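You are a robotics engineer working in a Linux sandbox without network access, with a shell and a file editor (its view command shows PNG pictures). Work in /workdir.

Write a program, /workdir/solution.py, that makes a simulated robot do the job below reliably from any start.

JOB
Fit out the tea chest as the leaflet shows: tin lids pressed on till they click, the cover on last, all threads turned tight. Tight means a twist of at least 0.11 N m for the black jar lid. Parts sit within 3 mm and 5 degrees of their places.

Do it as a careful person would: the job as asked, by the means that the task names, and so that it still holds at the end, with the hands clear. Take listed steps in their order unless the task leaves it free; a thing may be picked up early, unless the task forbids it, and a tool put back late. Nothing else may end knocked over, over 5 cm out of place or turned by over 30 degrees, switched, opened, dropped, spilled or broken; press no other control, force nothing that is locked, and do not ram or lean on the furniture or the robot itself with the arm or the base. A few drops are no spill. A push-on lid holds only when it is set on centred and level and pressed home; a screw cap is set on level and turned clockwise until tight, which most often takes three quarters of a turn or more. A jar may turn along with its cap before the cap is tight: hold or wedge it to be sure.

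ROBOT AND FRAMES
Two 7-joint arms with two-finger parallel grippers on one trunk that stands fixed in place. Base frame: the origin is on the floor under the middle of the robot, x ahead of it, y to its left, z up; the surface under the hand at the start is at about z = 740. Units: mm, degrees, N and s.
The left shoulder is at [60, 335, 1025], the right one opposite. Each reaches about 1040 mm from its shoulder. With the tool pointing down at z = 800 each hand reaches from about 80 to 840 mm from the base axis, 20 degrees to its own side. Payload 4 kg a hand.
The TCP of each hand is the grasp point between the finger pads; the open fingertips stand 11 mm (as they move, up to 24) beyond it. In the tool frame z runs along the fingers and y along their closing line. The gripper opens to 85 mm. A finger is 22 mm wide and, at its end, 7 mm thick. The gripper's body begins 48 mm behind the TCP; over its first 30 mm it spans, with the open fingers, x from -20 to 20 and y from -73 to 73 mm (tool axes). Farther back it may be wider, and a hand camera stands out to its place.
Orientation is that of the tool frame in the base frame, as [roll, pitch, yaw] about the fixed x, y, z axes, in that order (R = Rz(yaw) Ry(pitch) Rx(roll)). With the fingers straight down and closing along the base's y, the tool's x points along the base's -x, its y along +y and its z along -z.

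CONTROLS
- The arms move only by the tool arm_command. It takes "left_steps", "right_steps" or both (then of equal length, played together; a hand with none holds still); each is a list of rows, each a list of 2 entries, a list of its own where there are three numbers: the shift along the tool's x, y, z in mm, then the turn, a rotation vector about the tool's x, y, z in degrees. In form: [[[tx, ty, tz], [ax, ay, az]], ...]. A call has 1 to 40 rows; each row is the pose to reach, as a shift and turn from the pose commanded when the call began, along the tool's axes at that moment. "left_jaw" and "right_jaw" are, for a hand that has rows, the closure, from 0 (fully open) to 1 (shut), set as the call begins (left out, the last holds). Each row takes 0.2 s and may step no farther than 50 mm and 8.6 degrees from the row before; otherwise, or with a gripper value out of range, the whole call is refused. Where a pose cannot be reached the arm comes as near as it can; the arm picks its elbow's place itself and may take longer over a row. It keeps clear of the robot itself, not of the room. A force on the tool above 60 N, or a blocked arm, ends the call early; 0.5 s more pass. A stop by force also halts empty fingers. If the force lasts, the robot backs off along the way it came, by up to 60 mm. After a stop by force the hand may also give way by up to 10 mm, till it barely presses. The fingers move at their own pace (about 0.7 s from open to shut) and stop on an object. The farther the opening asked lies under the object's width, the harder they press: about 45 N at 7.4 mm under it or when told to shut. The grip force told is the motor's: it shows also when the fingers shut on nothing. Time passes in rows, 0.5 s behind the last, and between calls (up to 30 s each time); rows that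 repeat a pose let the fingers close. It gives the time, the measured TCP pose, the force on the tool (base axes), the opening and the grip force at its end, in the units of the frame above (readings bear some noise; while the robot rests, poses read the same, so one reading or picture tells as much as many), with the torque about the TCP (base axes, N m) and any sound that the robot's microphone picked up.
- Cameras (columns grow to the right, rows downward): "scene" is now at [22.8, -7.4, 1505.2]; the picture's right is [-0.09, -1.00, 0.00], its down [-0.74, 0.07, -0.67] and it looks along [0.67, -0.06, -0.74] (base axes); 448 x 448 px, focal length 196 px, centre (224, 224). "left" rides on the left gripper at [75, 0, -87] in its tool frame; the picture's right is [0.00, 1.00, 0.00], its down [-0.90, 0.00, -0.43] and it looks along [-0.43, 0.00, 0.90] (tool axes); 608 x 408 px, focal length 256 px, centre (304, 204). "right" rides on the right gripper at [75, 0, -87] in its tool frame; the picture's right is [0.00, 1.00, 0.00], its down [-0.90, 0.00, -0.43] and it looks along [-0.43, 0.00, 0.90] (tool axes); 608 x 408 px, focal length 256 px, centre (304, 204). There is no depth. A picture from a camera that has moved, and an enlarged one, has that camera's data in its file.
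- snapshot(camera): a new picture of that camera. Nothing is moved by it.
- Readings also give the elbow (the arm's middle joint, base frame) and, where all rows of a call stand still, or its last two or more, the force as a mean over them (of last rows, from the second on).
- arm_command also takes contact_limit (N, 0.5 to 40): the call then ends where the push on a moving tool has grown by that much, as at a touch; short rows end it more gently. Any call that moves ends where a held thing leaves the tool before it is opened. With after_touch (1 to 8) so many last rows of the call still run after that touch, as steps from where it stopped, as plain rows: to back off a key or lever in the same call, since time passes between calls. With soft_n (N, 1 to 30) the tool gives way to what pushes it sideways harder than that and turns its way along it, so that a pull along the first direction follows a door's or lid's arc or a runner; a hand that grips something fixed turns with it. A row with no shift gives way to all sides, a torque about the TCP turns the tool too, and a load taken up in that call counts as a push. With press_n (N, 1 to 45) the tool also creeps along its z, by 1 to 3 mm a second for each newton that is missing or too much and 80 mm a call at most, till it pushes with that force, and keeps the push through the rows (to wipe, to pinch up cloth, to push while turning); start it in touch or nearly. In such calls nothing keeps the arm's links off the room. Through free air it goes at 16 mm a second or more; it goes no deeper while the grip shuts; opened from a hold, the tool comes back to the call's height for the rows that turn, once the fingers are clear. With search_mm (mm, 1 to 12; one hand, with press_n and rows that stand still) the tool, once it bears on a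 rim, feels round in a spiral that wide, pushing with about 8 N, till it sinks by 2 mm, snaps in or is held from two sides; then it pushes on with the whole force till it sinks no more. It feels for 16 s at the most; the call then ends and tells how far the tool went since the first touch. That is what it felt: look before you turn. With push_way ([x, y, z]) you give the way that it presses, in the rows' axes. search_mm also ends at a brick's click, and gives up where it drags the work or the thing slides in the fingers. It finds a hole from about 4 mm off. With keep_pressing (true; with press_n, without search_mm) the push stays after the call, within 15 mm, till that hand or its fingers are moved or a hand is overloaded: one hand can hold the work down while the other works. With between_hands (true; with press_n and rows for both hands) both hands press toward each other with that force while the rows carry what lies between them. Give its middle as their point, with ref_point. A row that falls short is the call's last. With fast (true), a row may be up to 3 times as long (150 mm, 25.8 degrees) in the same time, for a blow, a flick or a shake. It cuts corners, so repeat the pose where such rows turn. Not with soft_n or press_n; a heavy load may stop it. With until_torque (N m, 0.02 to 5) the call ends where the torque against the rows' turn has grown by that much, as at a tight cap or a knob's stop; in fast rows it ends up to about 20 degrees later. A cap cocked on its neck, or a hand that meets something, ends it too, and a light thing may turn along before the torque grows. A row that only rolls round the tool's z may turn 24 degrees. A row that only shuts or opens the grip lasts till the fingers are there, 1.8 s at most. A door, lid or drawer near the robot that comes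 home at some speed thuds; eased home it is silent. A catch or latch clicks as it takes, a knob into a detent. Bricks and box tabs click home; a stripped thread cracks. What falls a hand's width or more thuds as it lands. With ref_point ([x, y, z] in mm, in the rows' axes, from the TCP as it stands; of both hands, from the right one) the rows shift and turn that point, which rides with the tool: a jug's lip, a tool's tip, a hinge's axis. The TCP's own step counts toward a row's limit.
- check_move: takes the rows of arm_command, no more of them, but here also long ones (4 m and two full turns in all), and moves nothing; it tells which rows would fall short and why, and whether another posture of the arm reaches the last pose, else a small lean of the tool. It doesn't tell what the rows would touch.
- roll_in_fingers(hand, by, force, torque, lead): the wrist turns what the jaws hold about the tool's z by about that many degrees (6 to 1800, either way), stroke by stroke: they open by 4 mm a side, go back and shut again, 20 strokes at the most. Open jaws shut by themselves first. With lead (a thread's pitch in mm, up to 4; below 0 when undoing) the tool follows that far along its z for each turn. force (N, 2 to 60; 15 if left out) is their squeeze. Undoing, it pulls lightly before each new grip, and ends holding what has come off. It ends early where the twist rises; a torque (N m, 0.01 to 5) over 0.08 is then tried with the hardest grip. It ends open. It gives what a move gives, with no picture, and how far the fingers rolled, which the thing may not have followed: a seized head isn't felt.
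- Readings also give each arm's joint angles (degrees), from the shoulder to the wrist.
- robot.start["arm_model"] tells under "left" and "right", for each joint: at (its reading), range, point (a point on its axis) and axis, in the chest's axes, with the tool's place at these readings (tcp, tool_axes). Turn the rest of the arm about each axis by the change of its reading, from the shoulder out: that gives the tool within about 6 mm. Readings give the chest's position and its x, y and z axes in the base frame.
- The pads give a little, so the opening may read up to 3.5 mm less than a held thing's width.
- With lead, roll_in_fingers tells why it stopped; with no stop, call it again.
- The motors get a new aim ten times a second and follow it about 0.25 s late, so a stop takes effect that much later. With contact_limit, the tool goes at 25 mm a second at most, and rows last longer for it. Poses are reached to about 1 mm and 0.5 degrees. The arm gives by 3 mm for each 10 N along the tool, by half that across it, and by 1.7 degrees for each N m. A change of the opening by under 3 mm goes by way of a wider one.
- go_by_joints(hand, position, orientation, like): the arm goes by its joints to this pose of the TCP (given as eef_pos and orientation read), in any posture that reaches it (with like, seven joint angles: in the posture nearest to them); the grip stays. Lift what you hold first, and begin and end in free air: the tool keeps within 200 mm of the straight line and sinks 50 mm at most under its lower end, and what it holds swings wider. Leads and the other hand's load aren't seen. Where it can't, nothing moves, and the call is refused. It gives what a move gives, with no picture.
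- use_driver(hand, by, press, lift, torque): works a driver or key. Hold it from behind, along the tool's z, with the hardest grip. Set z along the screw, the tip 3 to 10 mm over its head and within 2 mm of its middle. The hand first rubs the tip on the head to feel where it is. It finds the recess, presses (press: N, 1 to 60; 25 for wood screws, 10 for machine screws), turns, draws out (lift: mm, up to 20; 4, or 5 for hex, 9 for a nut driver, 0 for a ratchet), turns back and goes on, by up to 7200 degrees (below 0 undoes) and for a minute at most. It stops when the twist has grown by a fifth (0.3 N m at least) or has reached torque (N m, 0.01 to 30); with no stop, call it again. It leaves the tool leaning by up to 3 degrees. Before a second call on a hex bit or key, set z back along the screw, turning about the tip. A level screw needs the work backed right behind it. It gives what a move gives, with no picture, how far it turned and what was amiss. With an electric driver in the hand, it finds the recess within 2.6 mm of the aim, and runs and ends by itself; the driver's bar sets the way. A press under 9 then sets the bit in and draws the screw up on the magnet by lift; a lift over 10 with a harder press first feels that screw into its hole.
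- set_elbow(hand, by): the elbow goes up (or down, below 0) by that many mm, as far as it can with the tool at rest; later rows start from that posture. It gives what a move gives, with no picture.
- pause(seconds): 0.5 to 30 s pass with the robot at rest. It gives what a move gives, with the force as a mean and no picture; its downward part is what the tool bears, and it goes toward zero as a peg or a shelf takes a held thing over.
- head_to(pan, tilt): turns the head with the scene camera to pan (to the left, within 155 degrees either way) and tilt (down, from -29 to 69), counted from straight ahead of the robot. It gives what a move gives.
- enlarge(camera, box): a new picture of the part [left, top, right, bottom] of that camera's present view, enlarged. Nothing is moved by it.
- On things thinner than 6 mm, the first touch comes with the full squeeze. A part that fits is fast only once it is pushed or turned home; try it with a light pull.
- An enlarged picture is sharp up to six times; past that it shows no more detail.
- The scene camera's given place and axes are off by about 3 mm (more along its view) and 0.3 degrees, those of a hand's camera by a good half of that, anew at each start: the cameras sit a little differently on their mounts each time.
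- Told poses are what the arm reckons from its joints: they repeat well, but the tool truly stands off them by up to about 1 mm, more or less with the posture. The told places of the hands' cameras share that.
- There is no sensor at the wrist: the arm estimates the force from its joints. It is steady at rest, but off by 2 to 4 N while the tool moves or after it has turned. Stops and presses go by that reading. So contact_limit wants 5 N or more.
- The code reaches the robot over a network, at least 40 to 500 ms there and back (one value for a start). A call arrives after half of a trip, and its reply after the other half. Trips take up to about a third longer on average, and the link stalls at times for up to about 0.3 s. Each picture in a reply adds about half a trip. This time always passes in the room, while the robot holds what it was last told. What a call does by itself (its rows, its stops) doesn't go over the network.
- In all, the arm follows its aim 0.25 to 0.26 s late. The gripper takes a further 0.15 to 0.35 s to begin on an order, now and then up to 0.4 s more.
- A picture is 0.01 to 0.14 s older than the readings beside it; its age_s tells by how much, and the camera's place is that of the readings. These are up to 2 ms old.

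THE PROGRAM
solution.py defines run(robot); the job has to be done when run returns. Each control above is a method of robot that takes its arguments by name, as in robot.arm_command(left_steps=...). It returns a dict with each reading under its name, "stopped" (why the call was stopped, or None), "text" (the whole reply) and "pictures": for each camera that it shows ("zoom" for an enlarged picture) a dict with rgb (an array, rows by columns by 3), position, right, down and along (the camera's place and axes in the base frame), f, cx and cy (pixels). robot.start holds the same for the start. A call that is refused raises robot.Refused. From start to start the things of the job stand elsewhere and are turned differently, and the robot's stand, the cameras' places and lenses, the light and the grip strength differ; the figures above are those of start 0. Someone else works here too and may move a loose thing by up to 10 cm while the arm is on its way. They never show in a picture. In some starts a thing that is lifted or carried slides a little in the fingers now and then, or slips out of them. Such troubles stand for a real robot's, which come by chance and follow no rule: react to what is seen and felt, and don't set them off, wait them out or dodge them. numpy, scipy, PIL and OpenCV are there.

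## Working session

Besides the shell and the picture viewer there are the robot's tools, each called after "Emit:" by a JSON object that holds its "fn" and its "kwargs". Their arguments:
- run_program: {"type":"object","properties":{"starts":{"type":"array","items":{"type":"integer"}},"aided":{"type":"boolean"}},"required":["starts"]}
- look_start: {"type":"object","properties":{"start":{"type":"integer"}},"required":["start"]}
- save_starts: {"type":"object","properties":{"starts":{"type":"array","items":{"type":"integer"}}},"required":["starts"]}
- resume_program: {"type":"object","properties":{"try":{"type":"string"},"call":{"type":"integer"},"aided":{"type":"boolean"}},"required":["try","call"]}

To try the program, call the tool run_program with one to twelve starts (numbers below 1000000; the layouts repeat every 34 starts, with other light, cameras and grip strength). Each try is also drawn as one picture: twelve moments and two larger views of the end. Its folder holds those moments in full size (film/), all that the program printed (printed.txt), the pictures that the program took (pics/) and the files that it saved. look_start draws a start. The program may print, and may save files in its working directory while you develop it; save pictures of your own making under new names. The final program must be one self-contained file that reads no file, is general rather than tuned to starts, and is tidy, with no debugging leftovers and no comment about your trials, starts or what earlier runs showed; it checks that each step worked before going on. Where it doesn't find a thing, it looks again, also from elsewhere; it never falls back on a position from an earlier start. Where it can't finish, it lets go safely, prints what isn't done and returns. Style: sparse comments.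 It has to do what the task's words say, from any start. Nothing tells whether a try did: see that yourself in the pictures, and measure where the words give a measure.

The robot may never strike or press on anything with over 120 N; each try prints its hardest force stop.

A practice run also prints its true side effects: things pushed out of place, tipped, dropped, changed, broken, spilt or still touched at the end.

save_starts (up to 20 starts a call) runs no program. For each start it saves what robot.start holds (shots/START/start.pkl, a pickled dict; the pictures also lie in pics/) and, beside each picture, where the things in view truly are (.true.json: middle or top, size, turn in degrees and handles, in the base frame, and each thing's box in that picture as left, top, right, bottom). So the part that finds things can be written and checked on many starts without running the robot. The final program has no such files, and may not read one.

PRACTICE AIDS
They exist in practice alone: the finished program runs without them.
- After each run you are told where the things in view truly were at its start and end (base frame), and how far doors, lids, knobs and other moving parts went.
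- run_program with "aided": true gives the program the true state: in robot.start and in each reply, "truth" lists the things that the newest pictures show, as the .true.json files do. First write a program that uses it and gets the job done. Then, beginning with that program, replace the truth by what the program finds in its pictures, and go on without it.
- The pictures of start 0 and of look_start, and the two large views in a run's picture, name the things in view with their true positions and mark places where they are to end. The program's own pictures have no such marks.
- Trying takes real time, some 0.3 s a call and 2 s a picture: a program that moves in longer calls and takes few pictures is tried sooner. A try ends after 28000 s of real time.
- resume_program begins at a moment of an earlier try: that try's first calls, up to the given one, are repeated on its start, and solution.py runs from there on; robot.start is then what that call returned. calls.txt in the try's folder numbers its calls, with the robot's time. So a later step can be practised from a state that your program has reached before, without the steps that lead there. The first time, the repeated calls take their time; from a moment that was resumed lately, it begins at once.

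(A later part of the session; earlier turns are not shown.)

```bash
cd /workdir && cat src/d_vision.py src/e_survey.py
```

```text
# ---------------------------------------------------------------- pictures and edge models

MOUNT = rigid(np.array([[0, 1, 0], [-.90259, 0, -.43051], [-.43051, 0, .90259]]).T, [75, 0, -87])


def camera_pose(picture):
    left, _, right = np.linalg.svd(np.array([picture[axis] for axis in ('right', 'down', 'along')], float).T)
    return rigid(left @ right, picture['position'])


def sample(image, pixels):
    return cv2.remap(image, np.float32(pixels), None, cv2.INTER_LINEAR, borderMode=cv2.BORDER_REPLICATE)


class View:
    """A picture, its camera's pose and, for a hand camera, the hand that shows in it."""

    def __init__(self, picture, pose=None, tool=None, opening=0.0):
        self.rgb = np.float32(picture['rgb'])
        self.pose = camera_pose(picture) if pose is None else pose
        self.eye = self.pose[:3, 3]
        self.focal = picture['f']
        self.centre = np.array([picture['cx'], picture['cy']]) - 0.5
        self.tool = tool
        self.hand = [] if tool is None else [(tool, gripper(opening)[3:] + [Block(20, 40, -80, -54)])]

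    def project(self, points):
        local = (points - self.eye) @ self.pose[:3, :3]
        return self.centre + self.focal * local[..., :2] / local[..., 2:].clip(1)

    def colours(self, pixels):
        return sample(self.rgb, pixels)

    def frames(self, points):
        pixels = self.project(points)
        return ((pixels > 2) & (pixels < np.array(self.rgb.shape[1::-1]) - 3)).all(-1)

    def sees(self, points, bodies=()):
        return self.frames(points) & unhidden(points, self.eye, bodies) & unhidden(points, self.eye, self.hand, 0.2)


def unhidden(points, eye, bodies, margin=1.5):
    rays = points[:, None] + unit(eye - points)[:, None] * np.arange(4, 190, 3.0)[:, None]
    return distance(bodies, rays).min(1) > margin


def edge_model(shape, eye):
    """The edges that show from an eye given in the shape's frame: points, directions, contrasts."""
    loops = [(loop, contrast) for loop, contrast in shape.loops
             if np.cross(loop[1] - loop[0], loop[2] - loop[1]) @ (eye - loop[0]) > 0]
    if shape.hull:
        points, contrast = shape.hull
        rays = (points - eye) @ facing(eye - points.mean(0))
        flat = rays[:, :2] / -rays[:, 2:]
        loops.append((points[cv2.convexHull(np.float32(flat * 1000), returnPoints=False).ravel()], contrast))
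    parts = [np.zeros((3, 0, 3))]
    for loop, contrast in loops:
        points, ways = beads(loop, 3.0)
        parts.append(np.stack([points, ways, np.tile(contrast, (len(points), 1))]))
    return np.concatenate(parts, 1)


def group_model(members, eye):
    """The same for several (pose, shape) that may hide each other."""
    parts = []
    for pose, shape in members:
        points, ways, contrasts = edge_model(shape, apply(inv(pose), eye))
        edges = np.stack([apply(pose, points), ways @ pose[:3, :3].T, contrasts])
        others = [(p, s.blocks) for p, s in members if p is not pose]
        parts.append(edges[:, unhidden(edges[0], eye, others) & unhidden(edges[0], eye, [(pose, shape.blocks)], -2.5)])
    return np.concatenate(parts, 1)


class Edges:
    """The edge strength in a picture, on lines across the edges of a model."""

    def __init__(self, view, points, ways, contrasts, reach):
        self.view, self.points = view, points
        self.pixels = view.project(points)
        along = unit(view.project(points + 0.1 * ways) - self.pixels)
        self.normals = np.c_[-along[:, 1], along[:, 0]]
        self.scale = view.focal / ((points - view.eye) @ view.pose[:3, 2])
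        pixel = 1 / np.median(self.scale)
        self.step = max(0.5 * pixel, 0.12)
        self.count = int(reach / self.step) + 2
        offsets = np.arange(-self.count - 6, self.count + 7) * self.step
        lines = self.pixels[:, None] + (self.normals * self.scale[:, None])[:, None] * offsets[:, None]
        profile = 12 + np.mean([view.colours(lines + k * along[:, None]) for k in range(-2, 3)], 0)
        level = ndimage.gaussian_filter1d(profile, 2.5 / self.step, axis=1, mode='nearest')
        drop = (-5 * ndimage.gaussian_filter1d(profile, 2, axis=1, order=1) / level)[:, 6:-6]
        self.strength = np.where(contrasts.any(1)[:, None], (drop * contrasts[:, None]).sum(2),
                                 0.6 * norm(drop, axis=2)).clip(0)

    def slopes(self, pivot):
        """How far each edge moves outward for each of the six motions of the pivot frame."""
        moved = [self.view.project(apply(pivot @ twist(0.1 * axis) @ inv(pivot), self.points)) for axis in np.eye(6)]
        return 10 * ((np.array(moved) - self.pixels) * self.normals).sum(2).T / self.scale[:, None]

    def support(self, pivot, motions):
        """The share of the model that lies on edges after each of the motions."""
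        votes = ndimage.maximum_filter1d(self.strength / (self.strength + 0.12), 1 + 2 * int(0.5 / self.step), 1)
        slopes, shares = self.slopes(pivot), []
        for batch in np.array_split(motions, 1 + len(motions) // 4000):
            cells = np.rint(batch @ slopes.T / self.step + self.count).astype(int).clip(0, 2 * self.count)
            shares.append(votes[np.arange(len(votes)), cells].mean(1))
        return np.concatenate(shares)

    def nearest(self, spread):
        """The offset and the strength of the best edge close to each point."""
        offsets = np.arange(-self.count, self.count + 1) * self.step
        strength = self.strength
        peaks = (strength[:, 1:-1] >= strength[:, :-2]) & (strength[:, 1:-1] >= strength[:, 2:])
        best = 1 + (peaks * strength[:, 1:-1] / (1 + (offsets[1:-1] / spread) ** 2)).argmax(1)
        rows = np.arange(len(best))
        before, peak, after = (strength[rows, best + k] for k in (-1, 0, 1))
        fraction = (0.5 * (after - before) / (2 * peak - before - after + 1e-9)).clip(-1, 1)
        return offsets[best] + fraction * self.step, peak * peaks[rows, best - 1]


@dataclass
class Match:
    pose: np.ndarray
    share: float = 0.0      # of the edge points in sight that lie on an edge
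    count: int = 0          # edge points in sight

    def __bool__(self):
        return bool(self.count >= 20 and self.share > 0.37 + 1.5 / math.sqrt(self.count))


def align(views, model, pose, pivot, search, doubt, bodies=()):
    """Move a model onto the edges in some views.

    The motions are those of the pivot frame: search gives the range to be tried
    for each of the six, doubt how far each may plausibly be off.
    """
    def place(motion):
        return pivot @ twist(motion) @ inv(pivot) @ pose

    def in_sight(at):
        models = {view: model(apply(inv(at), view.eye)) for view in views}
        models = {view: parts[:, view.sees(apply(at, parts[0]), bodies)] for view, parts in models.items()}
        return {view: parts for view, parts in models.items() if parts.shape[1] >= 12}

    def edges(at, models, reach):
        return [Edges(view, apply(at, points), ways @ at[:3, :3].T, contrasts, reach)
                for view, (points, ways, contrasts) in models.items()]

    models = in_sight(pose)
    if not models:
        return Match(pose)
    slopes = np.concatenate([lines.slopes(pivot) for lines in edges(pose, models, 1)])
    spans = abs(slopes).max(0) * search
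    trials = grid(*(np.linspace(-r, r, 1 + 2 * math.ceil(span)) for r, span in zip(search, spans)))
    wide = edges(pose, models, (abs(slopes) @ search).max() + 1)
    votes = np.mean([lines.support(pivot, trials) for lines in wide], 0)
    motion = trials[np.argmax(votes - 0.01 * norm(trials / np.maximum(search, 1), axis=1))]

    models = in_sight(place(motion))
    if not models:
        return Match(pose)
    stiffness = np.diag(1 / np.maximum(doubt, 1e-3) ** 2)
    grain = max(1.0, wide[0].step / 0.3)
    for spread in grain * np.array([1.0, 0.6, 0.4, 0.3]):
        near = edges(place(motion), models, 2.5 * spread)
        offsets, strength = np.concatenate([lines.nearest(2 * spread) for lines in near], 1)
        slopes, change = np.concatenate([lines.slopes(pivot) for lines in near]), np.zeros(6)
        for _ in range(4):
            misfit = offsets - slopes @ change
            weights = 6 * strength / (strength + 0.12) / (1 + (misfit / (0.6 * spread)) ** 2) ** 2
            change = np.linalg.solve(slopes.T * weights @ slopes + stiffness,
                                     slopes.T * weights @ offsets - stiffness @ motion)
        motion = motion + change
    hits = (abs(offsets - slopes @ change) < 0.5 * grain) & (strength > 0.05)
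    return Match(place(motion), hits.mean(), len(hits))


def match_level(view, members, pose, reach, turn, bodies):
    """Find a group of things within reach and turn of a pose, at its height and tilt."""
    found = align([view], lambda eye: group_model(members, eye), pose, frame(*pose[:3, 3], heading(pose)),
                  np.array([reach, reach, 0, 0, 0, turn]), np.array([reach, reach, 3, 0, 0, turn]), bodies)
    # A lens that is a little off makes things seem shifted along the camera's axis.
    axis = view.pose[:3, 2]
    found.pose = frame(*axis * (pose - found.pose)[2, 3] / axis[2]) @ found.pose
    return found


def finger_edges(opening):
    rows = []
    for side in (-1, 1):
        inner, outer = side * opening / 2, side * (opening / 2 + 6.8)
        rows += [([-10.6, inner, z], [0, 0, side]) for z in np.linspace(-22, 5, 14)]
        rows += [([x, inner, 11], [side, 0, 0]) for x in np.linspace(-7, 7, 10)]
        rows += [([11, outer, z], [0, 0, side]) for z in np.linspace(0, 7, 6)]
        rows += [([11, inner + side * y, 8], [0, 1, 0]) for y in np.linspace(1.9, 5.4, 6)]
    return np.array([(point, way, ANY) for point, way in rows], float).transpose(1, 0, 2)


class HandCamera:
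    """Gives views that are true to the arm's readings; the open fingers show how the camera sits."""

    def __init__(self, arm):
        self.arm = arm
        picture = arm.robot.start['pictures'][arm.side]
        self.lens = picture
        self.offset = arm.pose[:3, 3] - (camera_pose(picture) @ inv(MOUNT))[:3, 3]
        self.mount, self.trust = MOUNT, 0.0
        self.calibrate(picture)

    def calibrate(self, picture):
        found = align([View(picture, MOUNT)], lambda eye: finger_edges(85.2), np.eye(4), MOUNT,
                      np.array([5, 5, 9, 0, 0, 0]), np.array([3, 3, 5, 0, 0, 0]))
        if found and found.share > self.trust - 0.05:
            self.mount, self.trust = inv(found.pose) @ MOUNT, found.share

    def look(self, points=None):
        """A view, enlarged on the points if any are given."""
        arm = self.arm
        box = None if points is None else box_round(View(self.lens, arm.pose @ self.mount), points, 3.5)
        picture = take(arm.robot, arm.side, box)
        tool = frame(*self.offset) @ camera_pose(picture) @ inv(MOUNT)
        return View(picture, tool @ self.mount, tool, arm.opening)


def box_round(view, points, zoom):
    """The part of a picture that holds the points, enlarged by zoom at the most."""
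    size = np.array(view.rgb.shape[1::-1])
    pixels = view.project(points).clip(0, size)
    half = size / 2 * np.clip((np.ptp(pixels, axis=0) / size).max(), 1 / zoom, 1)
    middle = ((pixels.min(0) + pixels.max(0)) / 2).clip(half, size - half)
    return None if half[0] > 0.42 * size[0] else [int(v) for v in np.r_[middle - half, middle + half]]


def take(robot, camera, box=None):
    if box is None:
        return robot.snapshot(camera=camera)['pictures'][camera]
    return robot.enlarge(camera=camera, box=box)['pictures']['zoom']


# ---------------------------------------------------------------- finding things by their colours

SPOTS = grid(range(260, 1070, 6), range(-780, 780, 6), [TABLE]).reshape(135, 260, 3)


def panorama(robot):
    """The table as the head sees it, pieced together from enlarged pictures."""
    whole = View(take(robot, 'scene'))
    size = len(whole.rgb)
    pixels = whole.project(grid((280, 1120), (-760, 760), (TABLE, TABLE + 70))).clip(0, size)
    side = int(np.ptp(pixels[:, 0]) / 3)
    rows = min(3, math.ceil(np.ptp(pixels[:, 1]) / side))
    left, top = int(pixels[:, 0].min()), int(min(pixels[:, 1].min(), size - rows * side))
    tiles = [[take(robot, 'scene', [x, y, x + side, y + side]) for x in range(left, left + 3 * side, side)]
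             for y in range(top, top + rows * side, side)]
    return View(dict(tiles[0][0], rgb=np.vstack([np.hstack([tile['rgb'] for tile in row]) for row in tiles])))


def table_colour(view, rgb, bodies):
    """The table's colour all over a view, as a smooth fit."""
    size = np.array(rgb.shape[1::-1])

    def terms(pixels):
        u, v = (pixels / size - 0.5).T
        return np.stack([u * 0 + 1, u, v, u * u, u * v, v * v], 1)

    points = grid(range(300, 960, 14), range(-540, 540, 14), [TABLE])
    points = points[view.frames(points)]
    pixels = view.project(points[view.sees(points, bodies)])
    if len(pixels) < 20:
        raise Trouble('the table is not in sight')
    logs = np.log(sample(rgb, pixels[None])[0])
    fit = np.median(logs, 0)
    for limit in (0.12, 0.08, 0.06, 0.05):
        off = logs - fit
        bare = (np.ptp(off, axis=1) < limit) & (abs(off.mean(1)) < 4 * limit)
        rows = terms(pixels[bare])
        weights = np.linalg.solve(rows.T @ rows + np.diag([1e-6, .1, .1, .1, .1, .1]), rows.T @ logs[bare])
        fit = terms(pixels) @ weights
    coarse = terms(grid(np.arange(.5, 16), np.arange(.5, 16))[:, ::-1] / 16 * size) @ weights
    return cv2.resize(np.float32(np.exp(coarse)).reshape(16, 16, 3), tuple(size))


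def within(values, limits, softness):
    return (0.5 + np.minimum(values - limits[0], limits[1] - values) / softness).clip(0, 1)


class Survey:
    """Finds things in a view by laying their patches of paint over it."""

    def __init__(self, view, bodies=()):
        self.view = view
        rgb = cv2.GaussianBlur(view.rgb, (0, 0), 0.9) + 2
        red, green, blue = cv2.split(rgb / table_colour(view, rgb, bodies))
        brightness = (red + green + blue) / 3
        saturation = np.hypot(red - green, green - blue) / brightness
        hue = np.degrees(np.arctan2(green - blue, red - green))
        self.maps = {}
        for paint, (hues, saturations, brightnesses) in PAINTS.items():
            middle = sum(hues) / 2
            self.maps[paint] = cv2.GaussianBlur(
                within(middle + wrap(hue - middle), hues, 5) * within(brightness, brightnesses, 0.3 * brightness)
                * within(saturation, saturations, 0.03 + 0.2 * saturation), (0, 0), 1)
        for pose, blocks in view.hand:
            for block in blocks:
                self.explain(apply(pose, block.skin()))
        self.plain = {paint: image.copy() for paint, image in self.maps.items()}

    def explain(self, points):
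        """Leave the outline round the points out of further searches."""
        outline = cv2.convexHull(np.int32(self.view.project(points)))
        for paint, image in self.maps.items():
            cv2.fillConvexPoly(image, outline, 0.7 if paint == 'table' else 0.15)

    def rate(self, shape, places):
        """How well the shape fits at each (x, y, yaw), from 0 to 1."""
        rating = np.ones(len(places))
        for yaw in np.unique(places[:, 2]):
            rows = places[:, 2] == yaw
            pose = frame(z=TABLE + shape.foot, yaw=yaw)
            for patch in shape.patches:
                points = apply(pose, patch.points) + (places[rows] * [1, 1, 0])[:, None]
                facing = ((self.view.eye - points) * (patch.normals @ pose[:3, :3].T)).sum(2) > 0
                shown = abs(patch.absent - sample(self.maps[patch.paint], self.view.project(points)))
                rating[rows] *= (shown * facing * self.view.frames(points)).sum(1) / facing.sum(1).clip(1)
        return np.sqrt(rating)

    def fill(self, shape, clouds):
        """How well the outline of each cloud of points fits round the shape's paints, from 0 to 1."""
        ways = circle(1, 0, 16) @ facing(self.view.eye - clouds.mean((0, 1))).T
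        corners = np.take_along_axis(clouds, (clouds @ ways.T).argmax(1)[..., None], 1)
        legs = np.roll(corners, -1, 1) - corners
        outward = unit(ways + np.roll(ways, -1, 0))
        weights = np.tile(norm(np.cross(legs, np.cross(ways[0], ways[4])), axis=2), 3)
        rim = np.concatenate([corners + share * legs for share in (1 / 6, 3 / 6, 5 / 6)], 1)
        outward = np.tile(outward, (3, 1))

        def shown(points, paints):
            pixels = self.view.project(points)
            return np.average(np.max([sample(self.plain[paint], pixels) for paint in paints], 0), 1, weights)

        own = {patch.paint for patch in shape.patches} - {'table'} | ({'grey'} if shape.label else set())
        inside = shown(rim - 2.5 * outward, own) + shown((rim + clouds.mean(1)[:, None]) / 2, own) / 2
        return (inside + shown(rim - 4 * outward, [shape.coat])) / 2.5 * (1 - shown(rim + 3 * outward, [shape.coat]))

    def share(self, paint_map, height, width):
        """How much of a paint shows round each of the spots."""
        points = SPOTS + [0, 0, height]
        shown = sample(paint_map, self.view.project(points)) * self.view.frames(points)
        return ndimage.uniform_filter(shown, math.ceil(width / 6), mode='nearest')

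    def table_top(self):
        """Which of the spots lie on the table."""
        bare = self.share(self.maps['table'], 0, 40) > 0.7
        beyond = np.logical_or.accumulate
        inside = beyond(bare, 0) & beyond(bare, 1) & beyond(bare[:, ::-1], 1)[:, ::-1]
        return ndimage.binary_erosion(inside, iterations=2)

    def find(self, shape, area):
        """The pose in an area where a shape fits best, and how well it does."""
        points = shape.patches[0].points
        share = self.share(self.maps[shape.paint], shape.foot + points[:, 2].mean(), np.ptp(points[:, 0]))
        spots = SPOTS[area & (share > 0.12)][:, :2]
        if not len(spots):
            return None, 0.0
        places = np.concatenate([np.c_[spots, np.full(len(spots), yaw)] for yaw in range(0, shape.period or 1, 9)])
        near = grid(*[np.linspace(-4, 4, 7)] * 2, np.linspace(-6, 6, 9) if shape.period else [0])
        places = (places[np.argsort(-self.rate(shape, places))[:6], None] + near).reshape(-1, 3)
        rating = self.rate(shape, places)
        best = places[rating.argmax()]
        x, y, yaw = places[(rating >= 0.98 * rating.max()) & (norm(places - best, axis=1) < 8)].mean(0)
        return frame(x, y, TABLE + shape.foot, yaw), rating.max()


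def tumbled(surveys, shape, spot, bodies):
    """Poses of a shape's middle near a spot, at any tilt, in which it fills the outline of its paints."""
    random = np.random.default_rng(0)
    hull = shape.hull[0][::1 + len(shape.hull[0]) // 64] - shape.middle

    def rate(turns, places):
        points = hull @ turns.as_matrix().transpose(0, 2, 1)
        places[:, 2] = places[:, 2].clip(TABLE - points[..., 2].min(1), TABLE + 130)
        fills = [survey.fill(shape, points + places[:, None]) for survey in surveys]
        return np.prod(fills, 0) ** (1 / len(surveys)) * (distance(bodies, places + [0, 0, 6]) > 0)

    turns, places = Rotation.random(6000, random), spot + random.normal(0, 12 + shape.radius / 4, (6000, 3))
    best = np.argsort(-rate(turns, places))[:40]
    for spread in np.geomspace(12, 1, 24):
        best = np.repeat(best, 25)
        steps = random.normal(0, spread, (1000, 6)) * np.tile(np.linspace(0, 1, 25), 40)[:, None]
        turns = turns[best] * Rotation.from_rotvec(steps[:, 3:] / [25, shape.radius, shape.radius])
        places = places[best] + steps[:, :3]
        rating = rate(turns, places)
        best = rating.reshape(40, 25).argmax(1) + np.arange(0, 1000, 25)
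    poses = []
    for k in best[np.argsort(-rating[best])]:
        pose = rigid(turns[k].as_matrix(), places[k])
        if rating[k] > 0.33 and all(apart(pose, p) > 8 or abs(pose[:3, 2] @ p[:3, 2]) < 0.97 for p in poses):
            poses.append(pose)
    return poses[:4]


def match_fallen(views, shape, middles, bodies):
    """The best match of a shape at any of these poses of its middle, any way up."""
    flips = [(0, 0), (180, 0)] + [(90, 0), (-90, 0), (0, 90), (0, -90)] * (shape is JAR)
    angle = 100 / shape.radius
    search = np.array([shape.radius / 10, 2, shape.height / 8, 16 if shape.foot else 5, angle, angle * bool(shape.period)])
    model = partial(group_model, [(frame(), replace(shape, loops=shape.loops + shape.marks))])
    slack, best = np.array([1, 1, 1, 0, 0, 0]), Match(None)
    least = 0.55 if shape.height > 20 else 0.76
    for middle, flip in product(middles, flips):
        pose = middle @ twist([0, 0, 0, *flip, 0]) @ frame(*-shape.middle)
        for share in (1, 0.6):
            pose = align(views, model, pose, pose @ frame(*shape.middle), share * search, 2 * search, bodies).pose
        checks = [align([view], model, pose, frame(), slack, slack, bodies) for view in views]
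        count = sum(check.count for check in checks)
        found = Match(pose, sum(check.share * check.count for check in checks) / max(1, count), count)
        clear = distance(bodies, apply(pose, shape.middle) + [0, 0, 5]) > 0
        if clear and found.count * (found.share - least) > best.count * (best.share - least):
            best = found
    return best


def rested(shape, pose):
    """The pose put right where it is nearly upright, or nearly on the table."""
    if tilt(pose) < 4:
        pose = frame(*apply(pose, shape.middle) - shape.middle, heading(pose))
    for level in (TABLE, TABLE + shape.foot):
        if shape.underside(pose) < level + 4:
            return raised(pose, level - shape.underside(pose))
    return pose


class LabelReading:
    """Gathers from several views which way a label faces, as a turn from its thing's -y."""

    def __init__(self, label):
        points, ways = beads(label.outline, 1.5)
        self.columns = points[:, None] + np.outer(label.heights + label.beside, [0, 0, 1])
        self.normals = np.cross(ways, [0, 0, 1])
        self.turns = np.arange(0, 360, label.step)
        angles = np.degrees(np.arctan2(points[:, 0], -points[:, 1]))
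        self.covers = abs(wrap(angles - self.turns[:, None])) < label.half_angle
        self.votes = np.zeros(len(self.turns))

    def add(self, view, pose, bodies, weight=1.0):
        columns, normals = apply(pose, self.columns), self.normals @ pose[:3, :3].T
        sight = view.eye - columns[:, 0]
        seen = ((unit(sight) * normals).sum(1) > 0.15) & ((unit(sight * [1, 1, 0]) * normals).sum(1) > 0.35)
        for points in columns.transpose(1, 0, 2):
            seen &= view.sees(points, bodies)
        logs = np.log(8 + sample(cv2.GaussianBlur(view.rgb, (0, 0), 0.8), view.project(columns)))
        contrast = (logs[:, :2].mean(1) - logs[:, 2:].mean(1)).max(1)
        self.votes += self.covers @ (weight * seen * ((contrast - 0.35) / 0.2).clip(-1, 1))

    @property
    def likely(self):
        return self.votes > self.votes.max() - 1.5

    @property
    def way(self):
        best = self.turns[self.votes.argmax()]
        return best + (wrap(self.turns[self.likely] - best).mean() if self.sure else 0)

    @property
    def sure(self):
        return abs(wrap(self.turns[self.likely] - self.turns[self.votes.argmax()])).max() < 7

    def worth(self, direction):
        """How much a look from a direction in the thing's frame would tell."""
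        return self.covers[self.likely].var(0) @ (self.normals @ direction).clip(0) ** 3
```

```bash
cd /workdir && cat src/f_plan.py src/g_bench.py
```

```text
# ---------------------------------------------------------------- planning

CRUISE = TABLE + 125        # of an empty hand's TCP
CARRY = TABLE + 88          # of a carried thing's underside
MEETING = (500, 0, TABLE + 230)
LEANS = (0, 5, -5, 10, -10, 15, -15, 20, -20, 25, -25, 30, -30, 35, -35, 40, -40, 46, -46, 52, -52)
ROOM, RELEASE = 14, 6       # how much wider than a part the fingers go to take it and to leave it


@dataclass(eq=False)
class Grasp:
    pose: np.ndarray            # of the tool in the part's frame
    width: float
    cost: float = 0


@dataclass
class Plan:
    cost: float = math.inf
    arm: Arm = None
    grasp: Grasp = None
    goal: np.ndarray = None     # where the part is to be left
    room: float = ROOM


def grasps(shape, leans=LEANS):
    """The ways to take a part by its top."""
    low, high = shape.grip
    for angle, side in product(leans, shape.sides):
        beyond = ((high - low) / 2 - 9 * math.sin(math.radians(abs(angle)))) / math.cos(math.radians(angle))
        pose = frame(z=(low + high) / 2) @ tool_pose(side, angle) @ frame(z=beyond - fingertip(shape.width))
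        yield Grasp(pose, shape.width)


def pinches(shape):
    """The ways to take a fallen part from any side: across its body or across its ends."""
    body = shape.blocks[0]
    spans = [(frame(z=body.high / 2, yaw=side), 2 * body.b, 0) for side in shape.sides]
    spans += [(twist([0, 0, shape.height / 2, angle, 0, 0]), shape.height, 10) for angle in (90, -90)]
    shifts = (-48, 48) if body.a > 60 else (0,)
    for (span, width, cost), x, angle, beyond in product(spans, shifts, range(0, 360, 15), (10, 5, 2)):
        if width + ROOM < FULL_OPENING:
            pose = frame(x) @ span @ tool_pose(0, angle) @ frame(z=beyond - fingertip(width))
            yield Grasp(pose, width, cost + 10 - beyond)


def same_hold(tool, other):
    tips = apply(tool, [0, 0, 15]) - apply(other, [0, 0, 15])
    return norm(tips) < 15 and abs(tool[:3, 1] @ other[:3, 1]) > 0.85 and tool[:3, 2] @ other[:3, 2] > 0.9


def over(tool):
    return raised(tool, max(0, CRUISE - tool[2, 3]))


def aside(tool, way):
    """The pose shifted level toward its camera's side."""
    return frame(*way * unit(tool[:2, 0])) @ tool


class Planner:
    """Chooses grasps that an arm can reach and that keep the hand clear of what stands round."""

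    def __init__(self, arms, shape, options=None):
        self.arms, self.shape, self.options = arms, shape, list(options or grasps(shape))

    def coster(self, place, room, bodies, slack=0):
        near = [body for body in bodies if distance([body], place[:3, 3]) < 260]
        rise = CARRY - self.shape.underside(place)

        def cost(arm, tool, width):
            strain = max(arm.strain(tool, slack), arm.strain(over(raised(tool, rise)), slack))
            if strain == math.inf or apply(tool, hand_skin(width))[:, 2].min() < TABLE + 1:
                return math.inf
            gap = distance(near, apply(tool, np.r_[hand_skin(width + room), fingertips(width)])).min()
            return strain + 40 / gap if gap > 0.8 else math.inf
        return cost

    def ranked(self, *places):
        """The grasps that don't lean too far at any of the places, with their costs, the cheapest first."""
        leans = [(max(lean(place @ grasp.pose) for place in places), grasp) for grasp in self.options]
        return sorted(((angle + grasp.cost, grasp) for angle, grasp in leans if angle < 56), key=lambda pair: pair[0])

    def best(self, start, bodies, goal, neighbours, turns, room=ROOM):
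        taking, leaving = self.coster(start, room, bodies), self.coster(goal, RELEASE, neighbours)
        best = Plan()
        for (price, grasp), arm in product(self.ranked(start, goal), self.arms):
            if price >= best.cost:
                break
            first = start @ grasp.pose
            price += taking(arm, first, grasp.width) + arm.effort(first)
            for end in (goal @ frame(yaw=turn) for turn in turns if price < best.cost):
                cost = price + abs(arm.winding(end @ grasp.pose) - arm.winding(first)) / 60
                if cost < best.cost:
                    cost += leaving(arm, end @ grasp.pose, grasp.width)
                if cost < best.cost:
                    best = Plan(cost, arm, grasp, end, room)
        return best

    def relay(self, start, bodies):
        """Plans for one hand to take a fallen part and hold it out, and for the other to take it by its top."""
        taking = self.coster(start, ROOM, bodies)
        firsts = [Plan(price + taking(arm, start @ grasp.pose, grasp.width), arm, grasp)
                  for (price, grasp), arm in product(self.ranked(start), self.arms)]
        for first in sorted((plan for plan in firsts if plan.cost < math.inf), key=lambda plan: plan.cost):
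            second = min(self.meetings(first), key=lambda plan: plan.cost, default=Plan())
            if second.cost < math.inf:
                return first, second
        return Plan(), Plan()

    def meetings(self, first):
        taker = next(arm for arm in self.arms if arm is not first.arm)
        hand = [(first.grasp.pose, gripper(first.grasp.width + ROOM))]
        tools = [frame(*MEETING) @ tool_pose(*angles) for angles in grid(range(0, 360, 30), range(-90, 91, 45))]
        tools = [tool for tool in tools if taker.offer(tool) < math.inf]
        for grasp in grasps(self.shape, (0, 25, -25)):
            gap = distance(hand, apply(grasp.pose, hand_skin(grasp.width + ROOM))).min()
            for tool in tools if gap > 5 else ():
                place = tool @ inv(grasp.pose)
                cost = lean(grasp.pose) + 150 / gap + taker.offer(tool) + first.arm.offer(place @ first.grasp.pose)
                yield Plan(cost, taker, grasp, place)


# ---------------------------------------------------------------- keeping track of the table

class Bench:
    """Knows where the things are, and moves the hands about to see them."""

    def __init__(self, robot):
        self.robot = robot
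        self.arms = [Arm(robot, side) for side in ('left', 'right')]
        self.cameras = {arm: HandCamera(arm) for arm in self.arms}
        self.chest, self.parts = kit()
        self.area = None            # the spots where things can stand
        self.fixtures = []          # the leaflet, the dividers' rack, and fences that keep the hands off the room
        self.head_error = frame()
        self.arm = None             # the arm at work; the other rests
        self.load = None            # the thing in its fingers
        self.width = 0              # of what the fingers hold
        self.held = None            # that thing's pose in the tool frame
        self.seen = None            # the same, as the camera last made it out
        self.origin = None          # where it can be put back
        self.chest_moved = False

    def bodies(self, *left_out):
        things = [t for t in (self.chest, *self.parts) if t.pose is not None and t not in (self.load, *left_out)]
        return [t.body for t in things] + self.fixtures

    def travel(self, arm, goal, opening=None):
        if self.arm not in (None, arm):
            self.park()
        self.arm = arm
        if lean(arm.aim) > STEEP:
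            arm.swing_to(arm.ready)
        start, skin = over(arm.aim), hand_skin(FULL_OPENING)
        if self.load:
            start, skin = arm.aim, np.r_[skin, apply(self.held, self.load.shape.skin)]
        turn, routes = arm.turn_to(goal), []
        for out, back in ((0, 0), (100, 0), (0, 100), (100, 100), (200, 0), (0, 200), (200, 200)):
            legs = [(start, 0), (frame(-out) @ start, 0), (frame(-back) @ goal, turn), (goal, 0)]
            poses = sweep(legs[1][0], *legs[2], np.linspace(0, 1, 25)[1:-1])
            gap = distance(self.fixtures, np.array([apply(pose, skin) for pose in poses])).min()
            stretch, bend, roll = np.array([arm.posture(pose) for pose in poses]).T
            awkward = max(0, 280 - stretch.min(), stretch.max() - REACH - 4, 10 - bend.min(), bend.max() - 114,
                          abs(roll).max() - 178, 12 - min(map(arm.swing, poses)))
            routes.append((max(0, 20 - gap) * 3 + awkward + (out + back) / 100, legs))
        if not arm.glide(min(routes, key=lambda route: route[0])[1], opening=opening, dwell=1):
            raise Trouble(f'the {arm.side} arm did not get through')

    def park(self):
        if self.arm:
            self.travel(self.arm, self.arm.rest, FULL_OPENING)
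            self.arm.unwind()
        self.arm = None

    def close_views(self):
        for arm, (x, y) in product(self.arms, ((690, 380), (630, 90))):
            self.travel(arm, frame(x, y * arm.sign, 1000) @ tool_pose(180), FULL_OPENING)
            yield self.look()

    def survey(self, closely=False, afresh=False):
        """Find all loose things with the head and, if asked, with the hands; at first where they last stood."""
        self.park()
        view = panorama(self.robot)
        view.eye += self.head_error[:3, 3]
        surveys = [Survey(view)]
        if self.area is None:
            self.map_table(surveys[0])
        if closely:
            surveys += [Survey(close, self.bodies()) for close in self.close_views()]

        def find(shape, least, area):
            pose, rating = max((survey.find(shape, area) for survey in surveys), key=lambda found: found[1])
            if rating > least:
                note('FOUND', pose[:2, 3].round(), round(heading(pose)), round(rating, 2))
                return pose

        def explain(*things):
            for survey in surveys:
                survey.explain(np.concatenate([apply(t.pose, t.shape.skin) for t in things]))

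        loose = sorted((t for t in self.parts if not t.placed), key=lambda t: t.shape in (CAP, STRAINER))
        fresh = loose + [self.chest] * (self.chest.pose is None)
        if self.chest.pose is None or self.chest_moved:
            pose = find(CHEST, 0.36, self.area)
            if pose is None:
                raise Lost(self.chest)
            if self.chest.pose is None:
                self.chest.pose = pose
            self.shift(self.chest, pose @ frame(yaw=180 * (pose[:3, 0] @ self.chest.pose[:3, 0] < 0)))
            self.chest_moved = False
        explain(self.chest, *(t for t in self.parts if t.placed))
        searches = [(t, 0.5, norm(SPOTS[..., :2] - t.pose[:2, 3], axis=2) < 12)
                    for t in loose if t.pose is not None and t.dropped is None and not afresh]
        searches += [(t, least, self.area) for least, t in product((0.7, 0.36), loose)]
        for thing in loose:
            thing.pose = None
        for thing, least, area in searches:
            if thing.pose is None:
                thing.pose = find(thing.shape, least, area)
                if thing.pose is not None:
                    explain(thing)
        for thing in fresh:
            if thing.shape.label and thing.pose is not None:
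                thing.reading = LabelReading(thing.shape.label)
                thing.reading.add(view, thing.pose, self.bodies(thing), 0.25)
        return surveys

    def map_table(self, survey):
        area = survey.table_top()
        foot, rating = survey.find(LEAFLET, area)
        if rating < 0.4:
            raise Trouble('the table with the leaflet is not in sight')
        self.area = area & (distance([(foot, [Block(300, 210, 0, 9, x=300)])], SPOTS) > 18)
        low, high = SPOTS[area].min(0) - 110, SPOTS[area].max(0) + 110
        self.fixtures = [(foot @ twist([0, 0, 0, 0, 30, 0]), [Block(30, 216, 0, 305, x=22)]),
                         (frame(), [Block(2000, 500, 0, 2000, y=y) for y in (low[1] - 500, high[1] + 500)])]

    def look(self, shape=None, pose=None, margin=10):
        if shape is None:
            return self.cameras[self.arm].look()
        return self.cameras[self.arm].look((apply(pose, shape.skin)[:, None] + circle(margin, 0, 4)).reshape(-1, 3))

    def shift(self, thing, pose):
        """Take a new pose for a thing; what is fitted to it goes along."""
        change = pose @ inv(thing.pose)
        for other in [thing] + [t for t in self.parts if t.placed and thing in (self.chest, t.base)]:
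            other.pose = change @ other.pose

    def match(self, thing, reach, turn, view=None):
        """Find a thing within reach and turn of its pose; the chest is sought with all it holds."""
        view = view or self.look(thing.shape, thing.pose, reach + 3)
        group = [thing] + [t for t in self.parts if t.placed and thing is self.chest]
        members = [(inv(thing.pose) @ t.pose, t.looks) for t in group]
        load = [(view.tool @ self.held, self.load.shape.blocks)] if self.load else []
        turn *= bool(thing.shape.period or 1 < tilt(thing.pose) < 179)
        return match_level(view, members, thing.pose, reach, turn, self.bodies(*group) + load)

    def refine(self, thing, reach, turn, view=None):
        found = self.match(thing, reach, turn, view)
        if found:
            self.shift(thing, found.pose)
        return bool(found)

    def sight(self, thing, reach, turn, view=None):
        if not self.refine(thing, reach, turn, view):
            raise Lost(thing)

    def viewpoint(self, thing, eyes=None):
        """The arm and the pose for a look at a thing: at its label if that is sought, and away from earlier eyes."""
        skin, bodies = hand_skin(FULL_OPENING), self.bodies()
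        far = 0 if eyes is None else 30
        place = frame(*thing.pose[:2, 3], CRUISE + thing.shape.radius / 3 + far)
        worths = {yaw: thing.reading.worth(tool_pose(yaw - heading(thing.pose))[:3, 0]) if thing.reading else 0
                  for yaw in range(0, 360, 15)}
        options = []
        for arm, yaw, pitch in product(self.arms, worths, LEANS):
            pose = aside(place @ tool_pose(yaw, pitch), 35 + thing.shape.radius / 2)
            novelty = min([200] + [apart(pose @ MOUNT, eye) for eye in eyes or ()])
            cost = arm.strain(pose) + abs(pitch) / 2 + arm.effort(pose) - novelty / 3
            options.append((cost - 40 * worths[yaw] / (max(worths.values()) + 1e-6), arm, pose))
        for cost, arm, pose in sorted(options, key=lambda option: option[0]):
            if cost < math.inf and distance(bodies, apply(pose, skin)).min() > 15:
                return arm, pose
        raise Trouble(f'the {thing.name} is out of reach')

    def read_label(self, thing):
        """Look round a thing for its label, and turn its frame to agree. Returns whether it was found."""
        for reach in (26, 8, 8):
            self.travel(*self.viewpoint(thing), FULL_OPENING)
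            view = self.look(thing.shape, thing.pose, reach + 3)
            self.sight(thing, reach, min(20, 25 * reach / thing.shape.radius), view)
            thing.reading.add(view, thing.pose, self.bodies(thing))
            note('LABEL', thing.name, round(wrap(heading(thing.pose) + thing.reading.way)), thing.reading.likely.sum())
            if thing.reading.sure:
                thing.pose, thing.reading = thing.pose @ frame(yaw=thing.reading.way), None
                return True
        thing.reading = LabelReading(thing.shape.label)
        return False

    def traces(self, thing, surveys):
        """The spots where a thing's paint shows that nothing else accounts for, the likeliest first."""
        paint = thing.shape.paint
        alike = [t.body for t in self.parts if t.shape.paint == paint and t.pose is not None and t is not thing]
        apart_from_alike = (distance(alike, SPOTS + [0, 0, 20]) / 45).clip(0, 1) ** 2
        score = self.area * np.max([s.share(s.maps[paint], 15, 36) + s.share(s.plain[paint], 40, 36) * apart_from_alike
                                    for s in surveys], 0)
        if thing.dropped is not None:
            score /= 1 + norm(SPOTS - thing.dropped, axis=2) / 500
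        while score.max() > 0.2:
            spot = SPOTS.reshape(-1, 3)[score.argmax()]
            score[norm(SPOTS - spot, axis=2) < 45 + thing.shape.radius] = 0
            yield spot

    def examine(self, thing, spot):
        """Look for a thing round a spot from three sides, however it may lie. Returns whether it is there."""
        shape, bodies, surveys, views = thing.shape, self.bodies(thing), [], []
        middles, thing.reading = [frame(*spot[:2], TABLE + 35)], None
        while middles and len(views) < 3:
            thing.pose = frame(*middles[0][:3, 3] - shape.middle)
            self.travel(*self.viewpoint(thing, [view.pose for view in views]), FULL_OPENING)
            surveys.append(Survey(self.look(), bodies))
            middles = tumbled(surveys, shape, middles[0][:3, 3], bodies)
            views += [self.look(shape, middle @ frame(*-shape.middle), 25) for middle in middles[:1]]
        found = match_fallen(views, shape, middles, bodies)
        note('EXAMINED', thing.name, spot[:2].round(), len(middles), round(found.share, 2), found.count, found.pose is not None and (apply(found.pose, [0, 0, shape.height / 2]).round(1), round(tilt(found.pose))))
        thing.pose = rested(shape, found.pose) if found else None
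        if found and shape.label:
            thing.reading = LabelReading(shape.label)
        return bool(found)

    def free_spot(self, thing):
        """A pose on the bare table that both hands reach with ease."""
        spots = SPOTS[ndimage.binary_erosion(self.area, iterations=int(thing.shape.radius / 6) + 1)][::5]
        room = distance(self.bodies(thing), spots + [0, 0, 5]) - thing.shape.radius
        cost = norm(spots[:, :2] - [500, thing.pose[1, 3].clip(-120, 120)], axis=1) + 20 * (65 - room).clip(0)
        return frame(*spots[cost.argmin()])
```

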